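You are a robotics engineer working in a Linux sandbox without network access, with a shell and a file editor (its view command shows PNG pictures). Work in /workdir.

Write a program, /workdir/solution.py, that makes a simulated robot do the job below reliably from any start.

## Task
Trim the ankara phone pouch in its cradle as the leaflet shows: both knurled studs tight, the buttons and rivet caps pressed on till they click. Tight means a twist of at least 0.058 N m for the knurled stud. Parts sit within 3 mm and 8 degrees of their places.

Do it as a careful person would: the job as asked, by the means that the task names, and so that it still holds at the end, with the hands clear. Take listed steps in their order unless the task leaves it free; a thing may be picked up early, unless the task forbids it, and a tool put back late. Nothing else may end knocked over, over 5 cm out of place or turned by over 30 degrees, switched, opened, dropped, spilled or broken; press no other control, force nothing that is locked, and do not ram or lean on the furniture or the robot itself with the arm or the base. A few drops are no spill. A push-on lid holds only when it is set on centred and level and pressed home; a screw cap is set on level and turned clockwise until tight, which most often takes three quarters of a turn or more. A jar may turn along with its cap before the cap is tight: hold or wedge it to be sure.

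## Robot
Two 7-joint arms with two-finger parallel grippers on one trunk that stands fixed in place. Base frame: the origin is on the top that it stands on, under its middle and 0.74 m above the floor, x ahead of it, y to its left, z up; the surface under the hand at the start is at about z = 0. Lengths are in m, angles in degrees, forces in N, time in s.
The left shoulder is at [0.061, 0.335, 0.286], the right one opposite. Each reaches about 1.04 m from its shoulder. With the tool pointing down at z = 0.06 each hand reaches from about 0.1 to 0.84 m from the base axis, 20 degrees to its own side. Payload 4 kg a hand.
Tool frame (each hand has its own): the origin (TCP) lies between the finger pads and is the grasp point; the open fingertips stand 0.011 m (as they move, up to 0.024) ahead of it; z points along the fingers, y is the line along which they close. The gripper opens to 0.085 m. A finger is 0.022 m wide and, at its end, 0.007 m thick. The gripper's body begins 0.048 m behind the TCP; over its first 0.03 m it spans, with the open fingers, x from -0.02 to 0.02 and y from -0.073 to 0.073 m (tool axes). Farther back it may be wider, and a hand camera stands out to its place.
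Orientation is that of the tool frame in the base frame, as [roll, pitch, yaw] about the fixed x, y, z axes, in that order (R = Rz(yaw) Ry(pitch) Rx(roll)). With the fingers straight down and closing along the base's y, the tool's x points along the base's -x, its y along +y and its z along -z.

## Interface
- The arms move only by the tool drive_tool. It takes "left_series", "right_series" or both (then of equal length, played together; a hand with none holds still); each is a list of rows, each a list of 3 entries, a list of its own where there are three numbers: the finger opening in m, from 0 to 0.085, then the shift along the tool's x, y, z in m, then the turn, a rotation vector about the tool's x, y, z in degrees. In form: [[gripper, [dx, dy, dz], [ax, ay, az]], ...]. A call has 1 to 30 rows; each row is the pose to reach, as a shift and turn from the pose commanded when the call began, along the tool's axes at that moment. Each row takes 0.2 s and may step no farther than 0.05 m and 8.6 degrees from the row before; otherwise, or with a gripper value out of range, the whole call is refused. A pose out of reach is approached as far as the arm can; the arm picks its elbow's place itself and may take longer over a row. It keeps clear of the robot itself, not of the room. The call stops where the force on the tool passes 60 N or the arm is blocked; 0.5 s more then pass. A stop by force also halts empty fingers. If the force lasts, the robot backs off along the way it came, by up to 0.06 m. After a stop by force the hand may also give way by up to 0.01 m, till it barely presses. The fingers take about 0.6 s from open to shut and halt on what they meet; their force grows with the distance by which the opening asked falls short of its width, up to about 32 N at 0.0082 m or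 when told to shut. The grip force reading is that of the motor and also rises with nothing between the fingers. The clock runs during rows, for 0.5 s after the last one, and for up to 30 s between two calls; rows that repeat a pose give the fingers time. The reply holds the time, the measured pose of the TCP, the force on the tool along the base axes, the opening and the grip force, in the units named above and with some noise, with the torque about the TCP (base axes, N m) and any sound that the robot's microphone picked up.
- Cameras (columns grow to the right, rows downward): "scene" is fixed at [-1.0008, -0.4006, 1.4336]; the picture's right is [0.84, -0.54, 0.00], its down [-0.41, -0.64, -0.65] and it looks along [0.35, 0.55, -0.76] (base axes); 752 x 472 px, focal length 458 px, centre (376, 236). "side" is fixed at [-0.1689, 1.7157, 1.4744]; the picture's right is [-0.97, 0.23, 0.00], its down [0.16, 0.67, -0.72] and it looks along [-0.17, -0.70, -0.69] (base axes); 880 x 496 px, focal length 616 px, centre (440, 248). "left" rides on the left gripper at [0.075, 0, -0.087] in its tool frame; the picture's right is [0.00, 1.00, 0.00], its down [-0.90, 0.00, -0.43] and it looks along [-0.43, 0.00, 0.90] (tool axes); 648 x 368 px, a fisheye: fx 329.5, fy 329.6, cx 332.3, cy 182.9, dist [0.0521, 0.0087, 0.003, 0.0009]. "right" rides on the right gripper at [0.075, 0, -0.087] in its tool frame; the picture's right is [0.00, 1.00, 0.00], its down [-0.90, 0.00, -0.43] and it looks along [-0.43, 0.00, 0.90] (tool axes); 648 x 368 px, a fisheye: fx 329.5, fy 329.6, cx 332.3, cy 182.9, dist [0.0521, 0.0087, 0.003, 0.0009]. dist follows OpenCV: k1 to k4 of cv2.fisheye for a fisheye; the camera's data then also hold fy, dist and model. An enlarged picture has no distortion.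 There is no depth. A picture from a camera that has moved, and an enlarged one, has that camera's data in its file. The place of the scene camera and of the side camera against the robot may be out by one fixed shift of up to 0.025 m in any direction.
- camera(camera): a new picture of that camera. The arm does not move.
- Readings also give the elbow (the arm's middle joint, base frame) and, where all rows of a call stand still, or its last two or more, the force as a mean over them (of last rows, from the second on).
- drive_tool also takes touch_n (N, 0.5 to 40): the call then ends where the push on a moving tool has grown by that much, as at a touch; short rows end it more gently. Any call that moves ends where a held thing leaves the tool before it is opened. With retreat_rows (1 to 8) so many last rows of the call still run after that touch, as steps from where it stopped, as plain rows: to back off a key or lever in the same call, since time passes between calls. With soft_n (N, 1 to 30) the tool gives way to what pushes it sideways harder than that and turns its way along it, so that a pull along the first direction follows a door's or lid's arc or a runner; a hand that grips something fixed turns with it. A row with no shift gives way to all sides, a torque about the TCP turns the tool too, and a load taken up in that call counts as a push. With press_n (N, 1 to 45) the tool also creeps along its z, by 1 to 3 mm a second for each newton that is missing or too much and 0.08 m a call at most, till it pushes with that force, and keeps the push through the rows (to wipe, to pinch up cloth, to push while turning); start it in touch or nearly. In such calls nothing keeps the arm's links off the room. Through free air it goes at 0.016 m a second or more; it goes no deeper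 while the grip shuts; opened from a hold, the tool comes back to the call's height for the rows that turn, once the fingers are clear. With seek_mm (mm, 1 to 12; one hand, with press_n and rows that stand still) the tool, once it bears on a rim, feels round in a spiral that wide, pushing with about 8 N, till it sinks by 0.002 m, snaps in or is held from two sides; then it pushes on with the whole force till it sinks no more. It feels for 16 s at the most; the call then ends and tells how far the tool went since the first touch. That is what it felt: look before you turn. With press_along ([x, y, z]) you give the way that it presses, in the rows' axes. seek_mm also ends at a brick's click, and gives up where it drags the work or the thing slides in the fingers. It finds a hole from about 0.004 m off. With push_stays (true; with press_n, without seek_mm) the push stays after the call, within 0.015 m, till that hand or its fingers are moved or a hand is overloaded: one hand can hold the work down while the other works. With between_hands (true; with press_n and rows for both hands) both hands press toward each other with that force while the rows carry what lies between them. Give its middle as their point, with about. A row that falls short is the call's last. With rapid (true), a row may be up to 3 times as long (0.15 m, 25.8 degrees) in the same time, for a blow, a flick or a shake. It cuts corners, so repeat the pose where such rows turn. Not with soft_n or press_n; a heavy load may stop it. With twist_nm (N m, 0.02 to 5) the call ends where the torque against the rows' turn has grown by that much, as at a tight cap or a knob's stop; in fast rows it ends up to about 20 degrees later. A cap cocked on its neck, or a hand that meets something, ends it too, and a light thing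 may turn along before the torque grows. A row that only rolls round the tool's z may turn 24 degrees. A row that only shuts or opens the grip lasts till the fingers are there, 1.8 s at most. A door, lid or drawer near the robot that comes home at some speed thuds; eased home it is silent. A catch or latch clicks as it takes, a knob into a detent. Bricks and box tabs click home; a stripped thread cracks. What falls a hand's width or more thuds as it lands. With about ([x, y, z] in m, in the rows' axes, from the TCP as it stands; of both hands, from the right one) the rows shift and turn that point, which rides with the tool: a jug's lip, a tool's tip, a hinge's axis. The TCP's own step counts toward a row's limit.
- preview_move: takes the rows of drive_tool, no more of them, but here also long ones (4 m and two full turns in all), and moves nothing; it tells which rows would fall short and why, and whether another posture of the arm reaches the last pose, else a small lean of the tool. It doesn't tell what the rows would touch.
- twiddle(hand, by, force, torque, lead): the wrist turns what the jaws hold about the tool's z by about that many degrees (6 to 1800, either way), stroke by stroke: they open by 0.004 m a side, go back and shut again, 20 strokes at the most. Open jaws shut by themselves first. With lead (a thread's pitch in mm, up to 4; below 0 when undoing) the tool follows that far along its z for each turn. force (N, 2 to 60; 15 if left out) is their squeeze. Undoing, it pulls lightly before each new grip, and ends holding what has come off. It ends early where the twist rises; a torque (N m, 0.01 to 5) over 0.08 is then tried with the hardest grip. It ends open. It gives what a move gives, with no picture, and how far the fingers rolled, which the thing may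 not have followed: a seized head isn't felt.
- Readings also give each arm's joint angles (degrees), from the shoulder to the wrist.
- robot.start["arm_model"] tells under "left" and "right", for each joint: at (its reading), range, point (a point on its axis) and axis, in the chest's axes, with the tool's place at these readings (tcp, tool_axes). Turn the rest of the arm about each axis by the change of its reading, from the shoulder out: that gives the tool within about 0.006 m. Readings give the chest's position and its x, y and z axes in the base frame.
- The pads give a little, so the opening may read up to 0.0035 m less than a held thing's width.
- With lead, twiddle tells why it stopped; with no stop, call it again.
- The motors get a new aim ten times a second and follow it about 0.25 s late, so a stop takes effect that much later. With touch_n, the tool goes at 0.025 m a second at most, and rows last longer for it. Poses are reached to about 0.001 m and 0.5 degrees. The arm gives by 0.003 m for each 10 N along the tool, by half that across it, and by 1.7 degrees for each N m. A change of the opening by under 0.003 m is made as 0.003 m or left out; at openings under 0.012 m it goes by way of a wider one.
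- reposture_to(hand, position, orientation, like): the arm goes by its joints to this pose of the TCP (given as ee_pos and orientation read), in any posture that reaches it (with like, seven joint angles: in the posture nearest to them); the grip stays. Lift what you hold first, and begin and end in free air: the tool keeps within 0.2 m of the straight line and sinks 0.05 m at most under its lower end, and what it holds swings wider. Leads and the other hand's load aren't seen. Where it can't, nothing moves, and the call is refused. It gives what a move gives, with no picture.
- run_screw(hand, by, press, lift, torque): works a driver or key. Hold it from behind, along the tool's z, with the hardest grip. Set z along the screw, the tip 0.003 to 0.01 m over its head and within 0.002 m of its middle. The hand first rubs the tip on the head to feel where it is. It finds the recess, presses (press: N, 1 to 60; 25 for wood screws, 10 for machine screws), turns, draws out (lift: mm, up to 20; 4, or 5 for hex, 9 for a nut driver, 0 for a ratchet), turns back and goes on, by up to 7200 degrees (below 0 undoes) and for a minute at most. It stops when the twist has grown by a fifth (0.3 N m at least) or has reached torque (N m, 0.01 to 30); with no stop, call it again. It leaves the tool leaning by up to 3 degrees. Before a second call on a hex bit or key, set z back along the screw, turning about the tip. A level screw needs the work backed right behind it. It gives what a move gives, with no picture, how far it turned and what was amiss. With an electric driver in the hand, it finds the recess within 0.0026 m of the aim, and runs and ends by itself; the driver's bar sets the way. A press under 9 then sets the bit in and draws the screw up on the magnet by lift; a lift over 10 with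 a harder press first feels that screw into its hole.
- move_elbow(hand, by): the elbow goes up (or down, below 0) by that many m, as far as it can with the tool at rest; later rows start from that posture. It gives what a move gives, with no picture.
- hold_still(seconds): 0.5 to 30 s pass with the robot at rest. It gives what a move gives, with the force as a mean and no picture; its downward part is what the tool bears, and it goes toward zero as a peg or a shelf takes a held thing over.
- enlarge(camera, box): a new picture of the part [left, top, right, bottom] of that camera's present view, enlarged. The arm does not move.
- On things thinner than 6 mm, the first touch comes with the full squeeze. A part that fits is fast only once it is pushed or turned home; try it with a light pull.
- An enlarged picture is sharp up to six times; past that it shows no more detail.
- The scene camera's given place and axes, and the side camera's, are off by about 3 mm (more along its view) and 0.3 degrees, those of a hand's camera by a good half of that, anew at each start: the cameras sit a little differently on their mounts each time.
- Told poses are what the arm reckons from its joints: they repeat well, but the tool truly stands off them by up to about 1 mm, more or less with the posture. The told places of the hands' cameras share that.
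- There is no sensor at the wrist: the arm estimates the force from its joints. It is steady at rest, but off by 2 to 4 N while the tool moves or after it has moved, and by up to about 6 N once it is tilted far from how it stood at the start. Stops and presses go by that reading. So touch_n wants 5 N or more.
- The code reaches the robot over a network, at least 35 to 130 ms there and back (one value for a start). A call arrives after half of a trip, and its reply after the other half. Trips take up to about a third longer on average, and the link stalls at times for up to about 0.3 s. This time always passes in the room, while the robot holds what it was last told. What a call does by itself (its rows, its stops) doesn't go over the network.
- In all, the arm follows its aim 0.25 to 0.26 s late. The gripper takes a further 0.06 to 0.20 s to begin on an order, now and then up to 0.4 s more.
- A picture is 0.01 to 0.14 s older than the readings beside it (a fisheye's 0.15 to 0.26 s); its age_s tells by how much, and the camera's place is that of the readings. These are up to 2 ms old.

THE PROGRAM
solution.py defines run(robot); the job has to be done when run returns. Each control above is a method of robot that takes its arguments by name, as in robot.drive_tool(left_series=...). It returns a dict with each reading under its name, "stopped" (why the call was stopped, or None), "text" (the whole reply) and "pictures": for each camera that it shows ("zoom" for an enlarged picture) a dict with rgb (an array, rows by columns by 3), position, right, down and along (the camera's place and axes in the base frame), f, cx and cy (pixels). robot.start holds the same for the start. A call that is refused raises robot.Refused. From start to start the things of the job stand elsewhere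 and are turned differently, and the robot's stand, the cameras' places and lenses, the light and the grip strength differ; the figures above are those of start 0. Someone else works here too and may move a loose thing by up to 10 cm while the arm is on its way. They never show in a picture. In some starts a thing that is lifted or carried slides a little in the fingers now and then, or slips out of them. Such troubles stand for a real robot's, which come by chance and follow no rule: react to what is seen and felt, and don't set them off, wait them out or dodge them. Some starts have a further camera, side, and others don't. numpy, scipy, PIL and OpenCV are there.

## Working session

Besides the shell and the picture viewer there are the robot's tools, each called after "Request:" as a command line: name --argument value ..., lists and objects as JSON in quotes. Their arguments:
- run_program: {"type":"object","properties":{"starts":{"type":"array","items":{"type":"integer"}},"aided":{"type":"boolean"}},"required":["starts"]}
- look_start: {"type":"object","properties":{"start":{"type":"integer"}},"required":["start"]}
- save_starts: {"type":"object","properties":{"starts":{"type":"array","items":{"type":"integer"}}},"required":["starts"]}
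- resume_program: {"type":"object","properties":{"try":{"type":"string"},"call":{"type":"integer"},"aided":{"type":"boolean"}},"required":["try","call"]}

Start 0 reads:
t: 0.0
left_ee_pos: [0.4574, 0.51, 0.3258]
left_orientation: [180.0, 0.0, 180.0]
left_wrist_force: [0.0, 0.0, 0.0]
left_moment: [0.0, 0.0, 0.0]
left_finger_gap: 0.0852
left_grasp_force: 0.1
left_joint angles: [6.3, 20.3, 44.8, 83.2, -14.3, 82.3, -141.4]
left_elbow: [0.2101, 0.321, 0.6789]
right_ee_pos: [0.3739, 0.0405, 0.3312]
right_orientation: [-180.0, 0.0, -180.0]
right_wrist_force: [0.0, 0.0, 0.0]
right_moment: [0.0, 0.0, 0.0]
right_finger_gap: 0.0852
right_grasp_force: 0.1
right_joint angles: [49.2, 24.2, -0.6, 71.0, 0.2, 84.7, 130.3]
right_elbow: [0.177, -0.203, 0.6699]
chest position: [-0.0, -0.0002, 0.2858]
chest axes: [[1.0, 0.0, 0.0], [0.0, 1.0, 0.0], [0.0, 0.0, 1.0]]
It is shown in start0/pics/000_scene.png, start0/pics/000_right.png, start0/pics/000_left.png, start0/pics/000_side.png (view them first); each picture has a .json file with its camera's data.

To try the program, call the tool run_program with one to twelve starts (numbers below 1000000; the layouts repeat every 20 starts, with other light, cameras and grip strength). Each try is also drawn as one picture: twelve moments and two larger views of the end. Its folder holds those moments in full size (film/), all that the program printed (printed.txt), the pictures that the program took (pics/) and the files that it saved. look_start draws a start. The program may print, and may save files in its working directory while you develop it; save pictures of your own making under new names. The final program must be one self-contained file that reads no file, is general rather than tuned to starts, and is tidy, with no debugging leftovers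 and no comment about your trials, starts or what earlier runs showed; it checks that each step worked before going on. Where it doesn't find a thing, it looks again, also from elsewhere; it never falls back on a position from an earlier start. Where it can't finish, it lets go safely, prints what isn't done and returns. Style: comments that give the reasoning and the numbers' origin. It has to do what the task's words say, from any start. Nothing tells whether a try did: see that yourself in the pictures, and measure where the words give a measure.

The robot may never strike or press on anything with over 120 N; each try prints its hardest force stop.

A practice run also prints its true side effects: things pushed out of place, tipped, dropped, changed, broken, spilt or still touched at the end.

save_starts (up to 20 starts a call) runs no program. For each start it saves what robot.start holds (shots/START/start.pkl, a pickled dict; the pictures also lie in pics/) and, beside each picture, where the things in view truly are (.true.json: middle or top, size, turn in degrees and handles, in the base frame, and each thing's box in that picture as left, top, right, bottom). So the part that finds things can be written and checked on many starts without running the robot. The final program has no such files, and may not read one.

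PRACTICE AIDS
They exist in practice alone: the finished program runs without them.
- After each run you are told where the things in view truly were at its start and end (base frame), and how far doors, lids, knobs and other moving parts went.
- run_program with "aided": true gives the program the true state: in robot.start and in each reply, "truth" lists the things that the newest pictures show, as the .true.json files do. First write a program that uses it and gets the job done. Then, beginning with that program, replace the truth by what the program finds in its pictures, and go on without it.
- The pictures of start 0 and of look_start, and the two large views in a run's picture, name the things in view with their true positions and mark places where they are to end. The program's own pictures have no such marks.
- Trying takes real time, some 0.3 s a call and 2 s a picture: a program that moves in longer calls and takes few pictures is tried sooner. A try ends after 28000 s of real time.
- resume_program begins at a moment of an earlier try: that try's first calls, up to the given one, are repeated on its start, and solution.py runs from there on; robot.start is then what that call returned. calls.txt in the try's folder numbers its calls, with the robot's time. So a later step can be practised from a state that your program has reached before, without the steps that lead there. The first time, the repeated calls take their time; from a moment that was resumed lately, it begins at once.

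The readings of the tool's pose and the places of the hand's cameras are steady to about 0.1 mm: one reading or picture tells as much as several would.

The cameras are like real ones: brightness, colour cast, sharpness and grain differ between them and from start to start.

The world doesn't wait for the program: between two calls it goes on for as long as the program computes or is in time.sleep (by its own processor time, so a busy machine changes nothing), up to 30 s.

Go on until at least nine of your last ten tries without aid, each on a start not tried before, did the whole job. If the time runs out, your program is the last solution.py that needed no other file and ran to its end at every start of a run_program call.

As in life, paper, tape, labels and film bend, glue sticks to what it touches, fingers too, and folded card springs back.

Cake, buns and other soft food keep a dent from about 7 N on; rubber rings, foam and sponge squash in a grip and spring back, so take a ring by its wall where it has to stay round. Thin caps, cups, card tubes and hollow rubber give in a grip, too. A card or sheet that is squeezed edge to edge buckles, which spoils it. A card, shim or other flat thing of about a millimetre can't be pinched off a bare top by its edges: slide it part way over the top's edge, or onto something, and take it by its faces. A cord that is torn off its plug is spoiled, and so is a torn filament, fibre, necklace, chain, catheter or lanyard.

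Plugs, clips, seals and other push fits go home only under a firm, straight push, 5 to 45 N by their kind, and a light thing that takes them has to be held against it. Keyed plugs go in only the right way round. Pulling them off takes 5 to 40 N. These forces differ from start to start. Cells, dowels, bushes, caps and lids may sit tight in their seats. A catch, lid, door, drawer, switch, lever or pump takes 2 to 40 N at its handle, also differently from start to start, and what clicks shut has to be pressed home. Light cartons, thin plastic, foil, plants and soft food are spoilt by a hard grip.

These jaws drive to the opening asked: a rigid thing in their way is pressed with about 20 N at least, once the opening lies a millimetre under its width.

```bash
cd /workdir; ls -laR . | head -50; cat start0/pics/*.json | head -150; nproc; python3 --version
```

```text
.:
total 16
drwxr-xr-x  4 agent agent 4096 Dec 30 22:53 .
drwxr-xr-x 22 root  root  4096 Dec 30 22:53 ..
drwxr-xr-x  2 agent agent 4096 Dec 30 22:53 pics
drwxr-xr-x  3 agent agent 4096 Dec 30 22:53 start0

./pics:
total 8
drwxr-xr-x 2 agent agent 4096 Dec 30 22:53 .
drwxr-xr-x 4 agent agent 4096 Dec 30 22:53 ..

./start0:
total 12
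drwxr-xr-x 3 agent agent 4096 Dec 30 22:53 .
drwxr-xr-x 4 agent agent 4096 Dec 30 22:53 ..
drwxr-xr-x 2 agent agent 4096 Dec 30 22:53 pics

./start0/pics:
total 2000
drwxr-xr-x 2 agent agent   4096 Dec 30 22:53 .
drwxr-xr-x 3 agent agent   4096 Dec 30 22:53 ..
-rw-r--r-- 1 agent agent    267 Jan  1  1970 000_left.json
-rw-r--r-- 1 agent agent 380016 Jan  1  1970 000_left.png
-rw-r--r-- 1 agent agent    270 Jan  1  1970 000_right.json
-rw-r--r-- 1 agent agent 366254 Jan  1  1970 000_right.png
-rw-r--r-- 1 agent agent    200 Jan  1  1970 000_scene.json
-rw-r--r-- 1 agent agent 632967 Jan  1  1970 000_scene.png
-rw-r--r-- 1 agent agent    197 Jan  1  1970 000_side.json
-rw-r--r-- 1 agent agent 635907 Jan  1  1970 000_side.png
{"position": [0.3838, 0.5109, 0.4114], "right": [0.0001, 1.0, -0.0003], "down": [0.9023, 0.0, 0.4312], "along": [0.4312, -0.0004, -0.9023], "f": 329.5, "cx": 332.3, "cy": 182.9, "fy": 329.6, "dist": [0.0521, 0.0087, 0.003, 0.0009], "model": "fisheye", "age_s": 0.209}{"position": [0.2986, 0.0407, 0.4192], "right": [-0.0006, 1.0, -0.0001], "down": [0.9025, 0.0005, 0.4306], "along": [0.4306, 0.0001, -0.9025], "f": 329.5, "cx": 332.3, "cy": 182.9, "fy": 329.6, "dist": [0.0521, 0.0087, 0.003, 0.0009], "model": "fisheye", "age_s": 0.207}{"position": [-1.0008, -0.4006, 1.4336], "right": [0.8447, -0.5353, 0.0], "down": [-0.4082, -0.6441, -0.6469], "along": [0.3463, 0.5464, -0.7626], "f": 458.1, "cx": 376.0, "cy": 236.0, "age_s": 0.022}{"position": [-0.1689, 1.7157, 1.4744], "right": [-0.972, 0.2348, 0.0], "down": [0.1624, 0.6724, -0.7222], "along": [-0.1696, -0.702, -0.6917], "f": 615.5, "cx": 440.0, "cy": 248.0, "age_s": 0.047}2
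Python 3.13.15
```

View /workdir/start0/pics/000_scene.png

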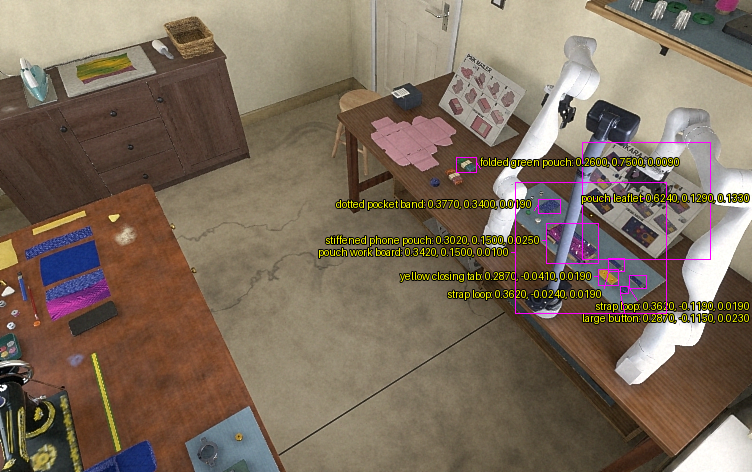

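View /workdir/start0/pics/000_right.png

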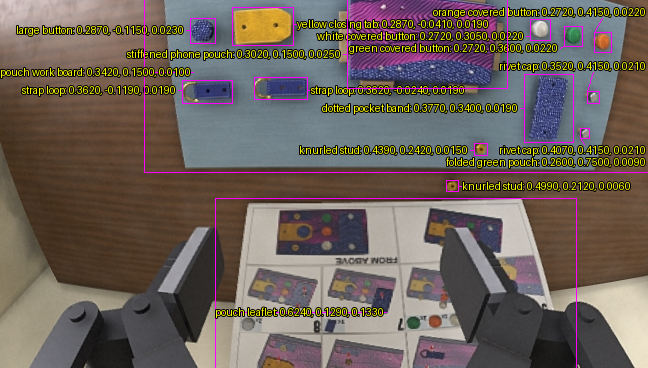

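View /workdir/start0/pics/000_left.png

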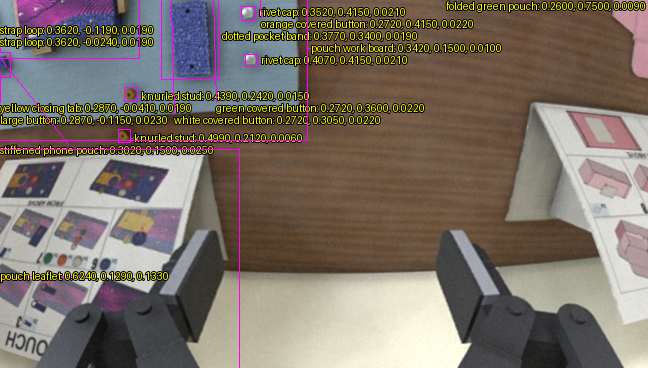

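View /workdir/start0/pics/000_side.png

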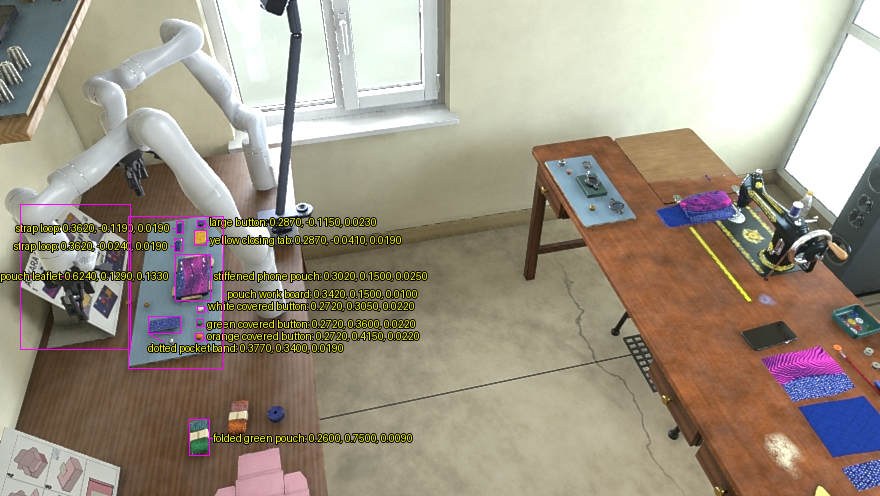

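Request:
save_starts --starts '[0,1,2,3,4,5,6,7,8,9,10,11,12,13,14,15,16,17,18,19]'

```text
shots/0: start.pkl, pics/000_scene.true.json, pics/000_right.true.json, pics/000_left.true.json, pics/000_side.true.json
shots/1: start.pkl, pics/000_scene.true.json, pics/000_right.true.json, pics/000_left.true.json, pics/000_side.true.json
shots/2: start.pkl, pics/000_scene.true.json, pics/000_right.true.json, pics/000_left.true.json, pics/000_side.true.json
shots/3: start.pkl, pics/000_scene.true.json, pics/000_right.true.json, pics/000_left.true.json, pics/000_side.true.json
shots/4: start.pkl, pics/000_scene.true.json, pics/000_right.true.json, pics/000_left.true.json, pics/000_side.true.json
shots/5: start.pkl, pics/000_scene.true.json, pics/000_right.true.json, pics/000_left.true.json, pics/000_side.true.json
shots/6: start.pkl, pics/000_scene.true.json, pics/000_right.true.json, pics/000_left.true.json, pics/000_side.true.json
shots/7: start.pkl, pics/000_scene.true.json, pics/000_right.true.json, pics/000_left.true.json, pics/000_side.true.json
shots/8: start.pkl, pics/000_scene.true.json, pics/000_right.true.json, pics/000_left.true.json, pics/000_side.true.json
shots/9: start.pkl, pics/000_scene.true.json, pics/000_right.true.json, pics/000_left.true.json, pics/000_side.true.json
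shots/10: start.pkl, pics/000_scene.true.json, pics/000_right.true.json, pics/000_left.true.json, pics/000_side.true.json
shots/11: start.pkl, pics/000_scene.true.json, pics/000_right.true.json, pics/000_left.true.json, pics/000_side.true.json
shots/12: start.pkl, pics/000_scene.true.json, pics/000_right.true.json, pics/000_left.true.json, pics/000_side.true.json
shots/13: start.pkl, pics/000_scene.true.json, pics/000_right.true.json, pics/000_left.true.json, pics/000_side.true.json
shots/14: start.pkl, pics/000_scene.true.json, pics/000_right.true.json, pics/000_left.true.json, pics/000_side.true.json
shots/15: start.pkl, pics/000_scene.true.json, pics/000_right.true.json, pics/000_left.true.json, pics/000_side.true.json
shots/16: start.pkl, pics/000_scene.true.json, pics/000_right.true.json, pics/000_left.true.json, pics/000_side.true.json
shots/17: start.pkl, pics/000_scene.true.json, pics/000_right.true.json, pics/000_left.true.json, pics/000_side.true.json
shots/18: start.pkl, pics/000_scene.true.json, pics/000_right.true.json, pics/000_left.true.json, pics/000_side.true.json
shots/19: start.pkl, pics/000_scene.true.json, pics/000_right.true.json, pics/000_left.true.json, pics/000_side.true.json
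```

```bash
cd /workdir; ls shots/0 shots/0/pics; python3 -c "
import json,pickle
for c in ['right','left','scene','side']:
    print(c)
    d=json.load(open(f'shots/0/pics/000_{c}.true.json'))
    print(json.dumps(d)[:6000])
s=pickle.load(open('shots/0/start.pkl','rb'))
for k,v in s.items():
    if k!='pictures': print(k,v)
print({k:(vv if k!='rgb' else vv.shape) for k,vv in s['pictures']['left'].items()})
"
```

```text
shots/0:
pics
start.pkl

shots/0/pics:
000_left.json
000_left.png
000_left.true.json
000_right.json
000_right.png
000_right.true.json
000_scene.json
000_scene.png
000_scene.true.json
000_side.json
000_side.png
000_side.true.json
right
{"time_s": 0.0, "things": [{"name": "dotted pocket band", "centre": [0.377, 0.34, 0.019], "size": [0.048, 0.09, 0.004], "yaw": -90.0, "tilt": 0, "foot_top_z": [0.017, 0.021], "box": [524, 74, 573, 142]}, {"name": "yellow closing tab", "centre": [0.287, -0.041, 0.019], "size": [0.068, 0.04, 0.004], "yaw": -90.0, "tilt": 0, "foot_top_z": [0.017, 0.021], "box": [232, 7, 293, 45]}, {"name": "strap loop", "centre": [0.362, -0.024, 0.019], "size": [0.066, 0.028, 0.004], "yaw": -90.0, "tilt": 0, "foot_top_z": [0.017, 0.021], "box": [254, 77, 307, 99]}, {"name": "strap loop", "centre": [0.362, -0.119, 0.019], "size": [0.066, 0.028, 0.004], "yaw": -90.0, "tilt": 0, "foot_top_z": [0.017, 0.021], "box": [182, 80, 232, 103]}, {"name": "knurled stud", "centre": [0.439, 0.242, 0.015], "size": [0.015, 0.015, 0.012], "yaw": -71.0, "tilt": 0, "foot_top_z": [0.009, 0.021], "box": [474, 143, 487, 155]}, {"name": "knurled stud", "centre": [0.499, 0.212, 0.006], "size": [0.015, 0.015, 0.012], "yaw": 173.0, "tilt": 0, "foot_top_z": [0.0, 0.012], "box": [446, 180, 458, 191]}, {"name": "rivet cap", "centre": [0.407, 0.415, 0.021], "size": [0.014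, 0.014, 0.008], "yaw": -90.0, "tilt": 0, "foot_top_z": [0.017, 0.026], "box": [580, 128, 589, 138]}, {"name": "rivet cap", "centre": [0.352, 0.415, 0.021], "size": [0.014, 0.014, 0.008], "yaw": -90.0, "tilt": 0, "foot_top_z": [0.017, 0.026], "box": [587, 91, 599, 103]}, {"name": "large button", "centre": [0.287, -0.115, 0.023], "size": [0.027, 0.027, 0.011], "yaw": -90.0, "tilt": 0, "foot_top_z": [0.017, 0.028], "box": [190, 18, 215, 43]}, {"name": "green covered button", "centre": [0.272, 0.36, 0.022], "size": [0.021, 0.021, 0.01], "yaw": -90.0, "tilt": 0, "foot_top_z": [0.017, 0.027], "box": [564, 26, 582, 46]}, {"name": "orange covered button", "centre": [0.272, 0.415, 0.022], "size": [0.021, 0.021, 0.01], "yaw": -90.0, "tilt": 0, "foot_top_z": [0.017, 0.027], "box": [594, 32, 611, 52]}, {"name": "white covered button", "centre": [0.272, 0.305, 0.022], "size": [0.021, 0.021, 0.01], "yaw": -90.0, "tilt": 0, "foot_top_z": [0.017, 0.027], "box": [530, 19, 550, 40]}, {"name": "stiffened phone pouch", "centre": [0.302, 0.15, 0.025], "size": [0.18, 0.1, 0.031], "yaw": -90.0, "tilt": 0, "foot_top_z": [0.009, 0.04], "box": [347, -7, 507, 88]}, {"name": "pouch work board", "centre": [0.342, 0.15, 0.01], "size": [0.64, 0.26, 0.02], "yaw": -90.0, "tilt": 0, "foot_top_z": [0.0, 0.02], "box": [144, -23, 648, 172]}, {"name": "pouch leaflet", "centre": [0.624, 0.129, 0.133], "size": [0.42, 0.193, 0.265], "yaw": -89.0, "tilt": 0, "foot_top_z": [0.0, 0.265], "box": [215, 198, 576, 429]}, {"name": "folded green pouch", "centre": [0.26, 0.75, 0.009], "size": [0.096, 0.046, 0.018], "yaw": -86.0, "tilt": 0, "foot_top_z": [0.0, 0.018], "box": [697, 45, 733, 86]}]}
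left
{"time_s": 0.0, "things": [{"name": "dotted pocket band", "centre": [0.377, 0.34, 0.019], "size": [0.048, 0.09, 0.004], "yaw": -90.0, "tilt": 0, "foot_top_z": [0.017, 0.021], "box": [161, -1, 218, 79]}, {"name": "yellow closing tab", "centre": [0.287, -0.041, 0.019], "size": [0.068, 0.04, 0.004], "yaw": -90.0, "tilt": 0, "foot_top_z": [0.017, 0.021], "box": [-40, -1, -1, 41]}, {"name": "strap loop", "centre": [0.362, -0.024, 0.019], "size": [0.066, 0.028, 0.004], "yaw": -90.0, "tilt": 0, "foot_top_z": [0.017, 0.021], "box": [-20, 52, 10, 77]}, {"name": "strap loop", "centre": [0.362, -0.119, 0.019], "size": [0.066, 0.028, 0.004], "yaw": -90.0, "tilt": 0, "foot_top_z": [0.017, 0.021], "box": [-49, 61, -23, 85]}, {"name": "knurled stud", "centre": [0.439, 0.242, 0.015], "size": [0.015, 0.015, 0.012], "yaw": -71.0, "tilt": 0, "foot_top_z": [0.009, 0.021], "box": [124, 87, 137, 101]}, {"name": "knurled stud", "centre": [0.499, 0.212, 0.006], "size": [0.015, 0.015, 0.012], "yaw": 173.0, "tilt": 0, "foot_top_z": [0.0, 0.012], "box": [118, 129, 130, 142]}, {"name": "rivet cap", "centre": [0.407, 0.415, 0.021], "size": [0.014, 0.014, 0.008], "yaw": -90.0, "tilt": 0, "foot_top_z": [0.017, 0.026], "box": [245, 54, 257, 66]}, {"name": "rivet cap", "centre": [0.352, 0.415, 0.021], "size": [0.014, 0.014, 0.008], "yaw": -90.0, "tilt": 0, "foot_top_z": [0.017, 0.026], "box": [241, 6, 255, 20]}, {"name": "large button", "centre": [0.287, -0.115, 0.023], "size": [0.027, 0.027, 0.011], "yaw": -90.0, "tilt": 0, "foot_top_z": [0.017, 0.028], "box": [-55, 17, -36, 43]}, {"name": "green covered button", "centre": [0.272, 0.36, 0.022], "size": [0.021, 0.021, 0.01], "yaw": -90.0, "tilt": 0, "foot_top_z": [0.017, 0.027], "box": [189, -61, 212, -38]}, {"name": "orange covered button", "centre":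 [0.272, 0.415, 0.022], "size": [0.021, 0.021, 0.01], "yaw": -90.0, "tilt": 0, "foot_top_z": [0.017, 0.027], "box": [236, -66, 257, -44]}, {"name": "white covered button", "centre": [0.272, 0.305, 0.022], "size": [0.021, 0.021, 0.01], "yaw": -90.0, "tilt": 0, "foot_top_z": [0.017, 0.027], "box": [147, -55, 170, -31]}, {"name": "stiffened phone pouch", "centre": [0.302, 0.15, 0.025], "size": [0.18, 0.1, 0.031], "yaw": -90.0, "tilt": 0, "foot_top_z": [0.009, 0.04], "box": [-3, -55, 139, 58]}, {"name": "pouch work board", "centre": [0.342, 0.15, 0.01], "size": [0.64, 0.26, 0.02], "yaw": -90.0, "tilt": 0, "foot_top_z": [0.0, 0.02], "box": [-74, -104, 307, 140]}, {"name": "pouch leaflet", "centre": [0.624, 0.129, 0.133], "size": [0.42, 0.193, 0.265], "yaw": -89.0, "tilt": 0, "foot_top_z": [0.0, 0.265], "box": [-75, 149, 239, 403]}, {"name": "folded green pouch", "centre": [0.26, 0.75, 0.009], "size": [0.096, 0.046, 0.018], "yaw": -86.0, "tilt": 0, "foot_top_z": [0.0, 0.018], "box": [482, -75, 567, -15]}]}
scene
{"time_s": 0.0, "things": [{"name": "dotted pocket band", "centre": [0.377, 0.34, 0.019], "size": [0.048, 0.09, 0.004], "yaw": -90.0, "tilt": 0, "foot_top_z": [0.017, 0.021], "box": [538, 199, 560, 213]}, {"name": "yellow closing tab", "centre": [0.287, -0.041, 0.019], "size": [0.068, 0.04, 0.004], "yaw": -90.0, "tilt": 0, "foot_top_z": [0.017, 0.021], "box": [598, 269, 618, 285]}, {"name": "strap loop", "centre": [0.362, -0.024, 0.019], "size": [0.066, 0.028, 0.004], "yaw": -90.0, "tilt": 0, "foot_top_z": [0.017, 0.021], "box": [608, 258, 624, 271]}, {"name": "strap loop", "centre": [0.362, -0.119, 0.019], "size": [0.066, 0.028, 0.004], "yaw": -90.0, "tilt": 0, "foot_top_z": [0.017, 0.021], "box": [629, 275, 646, 288]}, {"name": "knurled stud", "centre": [0.439, 0.242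, 0.015], "size": [0.015, 0.015, 0.012], "yaw": -71.0, "tilt": 0, "foot_top_z": [0.009, 0.021]}, {"name": "knurled stud", "centre": [0.499, 0.212, 0.006], "size": [0.015, 0.015, 0.012], "yaw": 173.0, "tilt": 0, "foot_top_z": [0.0, 0.012]}, {"name": "rivet cap", "centre": [0.407, 0.415, 0.021], "size": [0.014, 0.014, 0.008], "yaw": -90.0, "tilt": 0, "foot_top_z": [0.017, 0.026]}, {"name": "rivet cap", "centre": [0.352, 0.415, 0.021], "size": [0.014, 0.014, 0.008], "yaw": -90.0, "tilt": 0, "foot_top_z": [0.017, 0.026]}, {"name": "large button", "centre": [0.287, -0.115, 0.023], "size": [0.027, 0.027, 0.011], "yaw": -90.0, "tilt": 0, "foot_top_z": [0.017, 0.028], "box": [620, 286, 628, 293]}, {"name": "green covered button", "centre": [0.272, 0.36, 0.022], "size": [0.021, 0.021, 0.01], "yaw": -90.0, "tilt": 0, "foot_top_z": [0.017, 0.027]}, {"name": "orange covered button", "centre": [0.272, 0.415, 0.022], "size": [0.021, 0.021, 0.01], "yaw": -90.0, "tilt": 0, "foot_top_z": [0.017, 0.027]}, {"name": "white covered button", "centre": [0.272, 0.305, 0.022], "size": [0.021, 0.021, 0.01], "yaw": -90.0, "tilt": 0, "foot_top_z": [0.017, 0.027]}, {"name": "stiffened phone pouch", "centre": [0.302, 0.15, 0.025], "size": [0.18, 0.1, 0.031], "yaw": -90.0, "tilt": 0, "foot_top_z": [0.009, 0.04], "box": [546, 223, 598, 263]}, {"name": "pouch work board", "centre": [0.342, 0.15, 0.01], "size": [0.64, 0.26, 0.02], "yaw": -90.0, "tilt": 0, "foot_top_z": [0.0, 0.02], "box": [515, 182, 666, 313]}, {"name": "pouch leaflet", "centre": [0.624, 0.129, 0.133], "size": [0.42, 0.193, 0.265], "yaw": -89.0, "tilt": 0, "foot_top_z": [0.0, 0.265], "box": [582, 142, 710, 259]}, {"name": "folded green pouch", "centre": [0.26, 0.75, 0.009], "size": [0.096, 0.046, 0.018], "yaw": -86.0, "tilt": 0, "foot_top_z":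 [0.0, 0.018], "box": [456, 157, 476, 172]}]}
side
{"time_s": 0.0, "things": [{"name": "dotted pocket band", "centre": [0.377, 0.34, 0.019], "size": [0.048, 0.09, 0.004], "yaw": -90.0, "tilt": 0, "foot_top_z": [0.017, 0.021], "box": [148, 316, 180, 333]}, {"name": "yellow closing tab", "centre": [0.287, -0.041, 0.019], "size": [0.068, 0.04, 0.004], "yaw": -90.0, "tilt": 0, "foot_top_z": [0.017, 0.021], "box": [194, 230, 206, 245]}, {"name": "strap loop", "centre": [0.362, -0.024, 0.019], "size": [0.066, 0.028, 0.004], "yaw": -90.0, "tilt": 0, "foot_top_z": [0.017, 0.021], "box": [174, 238, 182, 251]}, {"name": "strap loop", "centre": [0.362, -0.119, 0.019], "size": [0.066, 0.028, 0.004], "yaw": -90.0, "tilt": 0, "foot_top_z": [0.017, 0.021], "box": [176, 221, 183, 233]}, {"name": "knurled stud", "centre": [0.439, 0.242, 0.015], "size": [0.015, 0.015, 0.012], "yaw": -71.0, "tilt": 0, "foot_top_z": [0.009, 0.021]}, {"name": "knurled stud", "centre": [0.499, 0.212, 0.006], "size": [0.015, 0.015, 0.012], "yaw": 173.0, "tilt": 0, "foot_top_z": [0.0, 0.012]}, {"name": "rivet cap", "centre": [0.407, 0.415, 0.021], "size": [0.014, 0.014, 0.008], "yaw": -90.0, "tilt": 0, "foot_top_z": [0.017, 0.026]}, {"name": "rivet cap", "centre": [0.352, 0.415, 0.021], "size": [0.014, 0.014, 0.008], "yaw": -90.0, "tilt": 0, "foot_top_z": [0.017, 0.026]}, {"name": "large button", "centre": [0.287, -0.115, 0.023], "size": [0.027, 0.027, 0.011], "yaw": -90.0, "tilt": 0, "foot_top_z": [0.017, 0.028], "box": [197, 220, 205, 227]}, {"name": "green covered button", "centre": [0.272, 0.36, 0.022], "size": [0.021, 0.021, 0.01], "yaw": -90.0, "tilt": 0, "foot_top_z": [0.017, 0.027], "box": [196, 319, 203, 326]}, {"name": "orange covered button", "centre": [0.272, 0.415, 0.022], "size": [0.021, 0.021, 0.01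], "yaw": -90.0, "tilt": 0, "foot_top_z": [0.017, 0.027], "box": [195, 333, 203, 340]}, {"name": "white covered button", "centre": [0.272, 0.305, 0.022], "size": [0.021, 0.021, 0.01], "yaw": -90.0, "tilt": 0, "foot_top_z": [0.017, 0.027], "box": [197, 306, 204, 312]}, {"name": "stiffened phone pouch", "centre": [0.302, 0.15, 0.025], "size": [0.18, 0.1, 0.031], "yaw": -90.0, "tilt": 0, "foot_top_z": [0.009, 0.04], "box": [175, 254, 210, 300]}, {"name": "pouch work board", "centre": [0.342, 0.15, 0.01], "size": [0.64, 0.26, 0.02], "yaw": -90.0, "tilt": 0, "foot_top_z": [0.0, 0.02], "box": [128, 216, 223, 368]}, {"name": "pouch leaflet", "centre": [0.624, 0.129, 0.133], "size": [0.42, 0.193, 0.265], "yaw": -89.0, "tilt": 0, "foot_top_z": [0.0, 0.265], "box": [20, 204, 130, 349]}, {"name": "folded green pouch", "centre": [0.26, 0.75, 0.009], "size": [0.096, 0.046, 0.018], "yaw": -86.0, "tilt": 0, "foot_top_z": [0.0, 0.018], "box": [189, 419, 209, 455]}]}
stopped None
text t: 0.0
left_ee_pos: [0.4574, 0.51, 0.3258]
left_orientation: [180.0, 0.0, 180.0]
left_wrist_force: [0.0, 0.0, 0.0]
left_moment: [0.0, 0.0, 0.0]
left_finger_gap: 0.0852
left_grasp_force: 0.1
left_joint angles: [6.3, 20.3, 44.8, 83.2, -14.3, 82.3, -141.4]
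left_elbow: [0.2101, 0.321, 0.6789]
right_ee_pos: [0.3739, 0.0405, 0.3312]
right_orientation: [-180.0, 0.0, -180.0]
right_wrist_force: [0.0, 0.0, 0.0]
right_moment: [0.0, 0.0, 0.0]
right_finger_gap: 0.0852
right_grasp_force: 0.1
right_joint angles: [49.2, 24.2, -0.6, 71.0, 0.2, 84.7, 130.3]
right_elbow: [0.177, -0.203, 0.6699]
chest position: [-0.0, -0.0002, 0.2858]
chest axes: [[1.0, 0.0, 0.0], [0.0, 1.0, 0.0], [0.0, 0.0, 1.0]]
t 0.0
left_ee_pos [0.4574, 0.51, 0.3258]
left_orientation [180.0, 0.0, 180.0]
left_wrist_force [0.0, 0.0, 0.0]
left_moment [0.0, 0.0, 0.0]
left_finger_gap 0.0852
left_grasp_force 0.1
left_joint angles [6.3, 20.3, 44.8, 83.2, -14.3, 82.3, -141.4]
left_elbow [0.2101, 0.321, 0.6789]
right_ee_pos [0.3739, 0.0405, 0.3312]
right_orientation [-180.0, 0.0, -180.0]
right_wrist_force [0.0, 0.0, 0.0]
right_moment [0.0, 0.0, 0.0]
right_finger_gap 0.0852
right_grasp_force 0.1
right_joint angles [49.2, 24.2, -0.6, 71.0, 0.2, 84.7, 130.3]
right_elbow [0.177, -0.203, 0.6699]
chest position [-0.0, -0.0002, 0.2858]
chest axes [[1.0, 0.0, 0.0], [0.0, 1.0, 0.0], [0.0, 0.0, 1.0]]
arm_model {'left': {'at': [6.28, 20.32, 44.83, 83.24, -14.33, 82.25, -141.35], 'range': [[-175.0, 175.0], [-126.0, 126.0], [-175.0, 175.0], [2.0, 145.0], [-175.0, 175.0], [-117.0, 117.0], [-175.0, 175.0]], 'point': [[0.06, 0.33, -0.1283], [0.0606, 0.3353, 0.0], [0.1339, 0.3337, 0.1973], [0.2102, 0.3207, 0.393], [0.3752, 0.4449, 0.3635], [0.4572, 0.5103, 0.3493], [0.4575, 0.5102, 0.1819]], 'axis': [[0.0, 0.0, -1.0], [0.1094, 0.994, 0.0], [0.3452, -0.038, 0.9378], [-0.5796, 0.7772, 0.2449], [0.7737, 0.6192, -0.1341], [-0.6249, 0.7807, -0.0004], [0.0008, 0.0001, -1.0]], 'slides': [False, False, False, False, False, False, False], 'tcp': [0.4576, 0.5102, 0.0398], 'tool_axes': [[-1.0, -0.0005, -0.0008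], [-0.0005, 1.0, 0.0001], [0.0008, 0.0001, -1.0]]}, 'right': {'at': [49.22, 24.23, -0.55, 71.05, 0.23, 84.71, 130.29], 'range': [[-175.0, 175.0], [-126.0, 126.0], [-175.0, 175.0], [2.0, 145.0], [-175.0, 175.0], [-117.0, 117.0], [-175.0, 175.0]], 'point': [[0.06, -0.33, -0.1283], [0.0641, -0.3335, 0.0], [0.1253, -0.2723, 0.1919], [0.1768, -0.2028, 0.3838], [0.306, -0.0403, 0.3646], [0.3741, 0.0403, 0.3549], [0.374, 0.0405, 0.1874]], 'axis': [[0.0, 0.0, 1.0], [-0.7573, 0.6531, 0.0], [-0.268, -0.3107, -0.9119], [-0.763, 0.6464, 0.004], [-0.6434, -0.76, 0.0919], [-0.7632, 0.6461, -0.0001], [-0.0002, -0.0001, 1.0]], 'slides': [False, False, False, False, False, False, False], 'tcp': [0.374, 0.0405, 0.0454], 'tool_axes': [[-1.0, -0.0008, -0.0002], [-0.0008, 1.0, 0.0001], [0.0002, 0.0001, -1.0]]}}
{'position': array([0.3838, 0.5109, 0.4114]), 'right': array([ 1.e-04,  1.e+00, -3.e-04]), 'down': array([0.9023, 0.    , 0.4312]), 'along': array([ 4.312e-01, -4.000e-04, -9.023e-01]), 'f': 329.5, 'cx': 332.3, 'cy': 182.9, 'fy': 329.6, 'dist': array([0.0521, 0.0087, 0.003 , 0.0009]), 'model': 'fisheye', 'age_s': 0.209, 'rgb': (368, 648, 3)}
```

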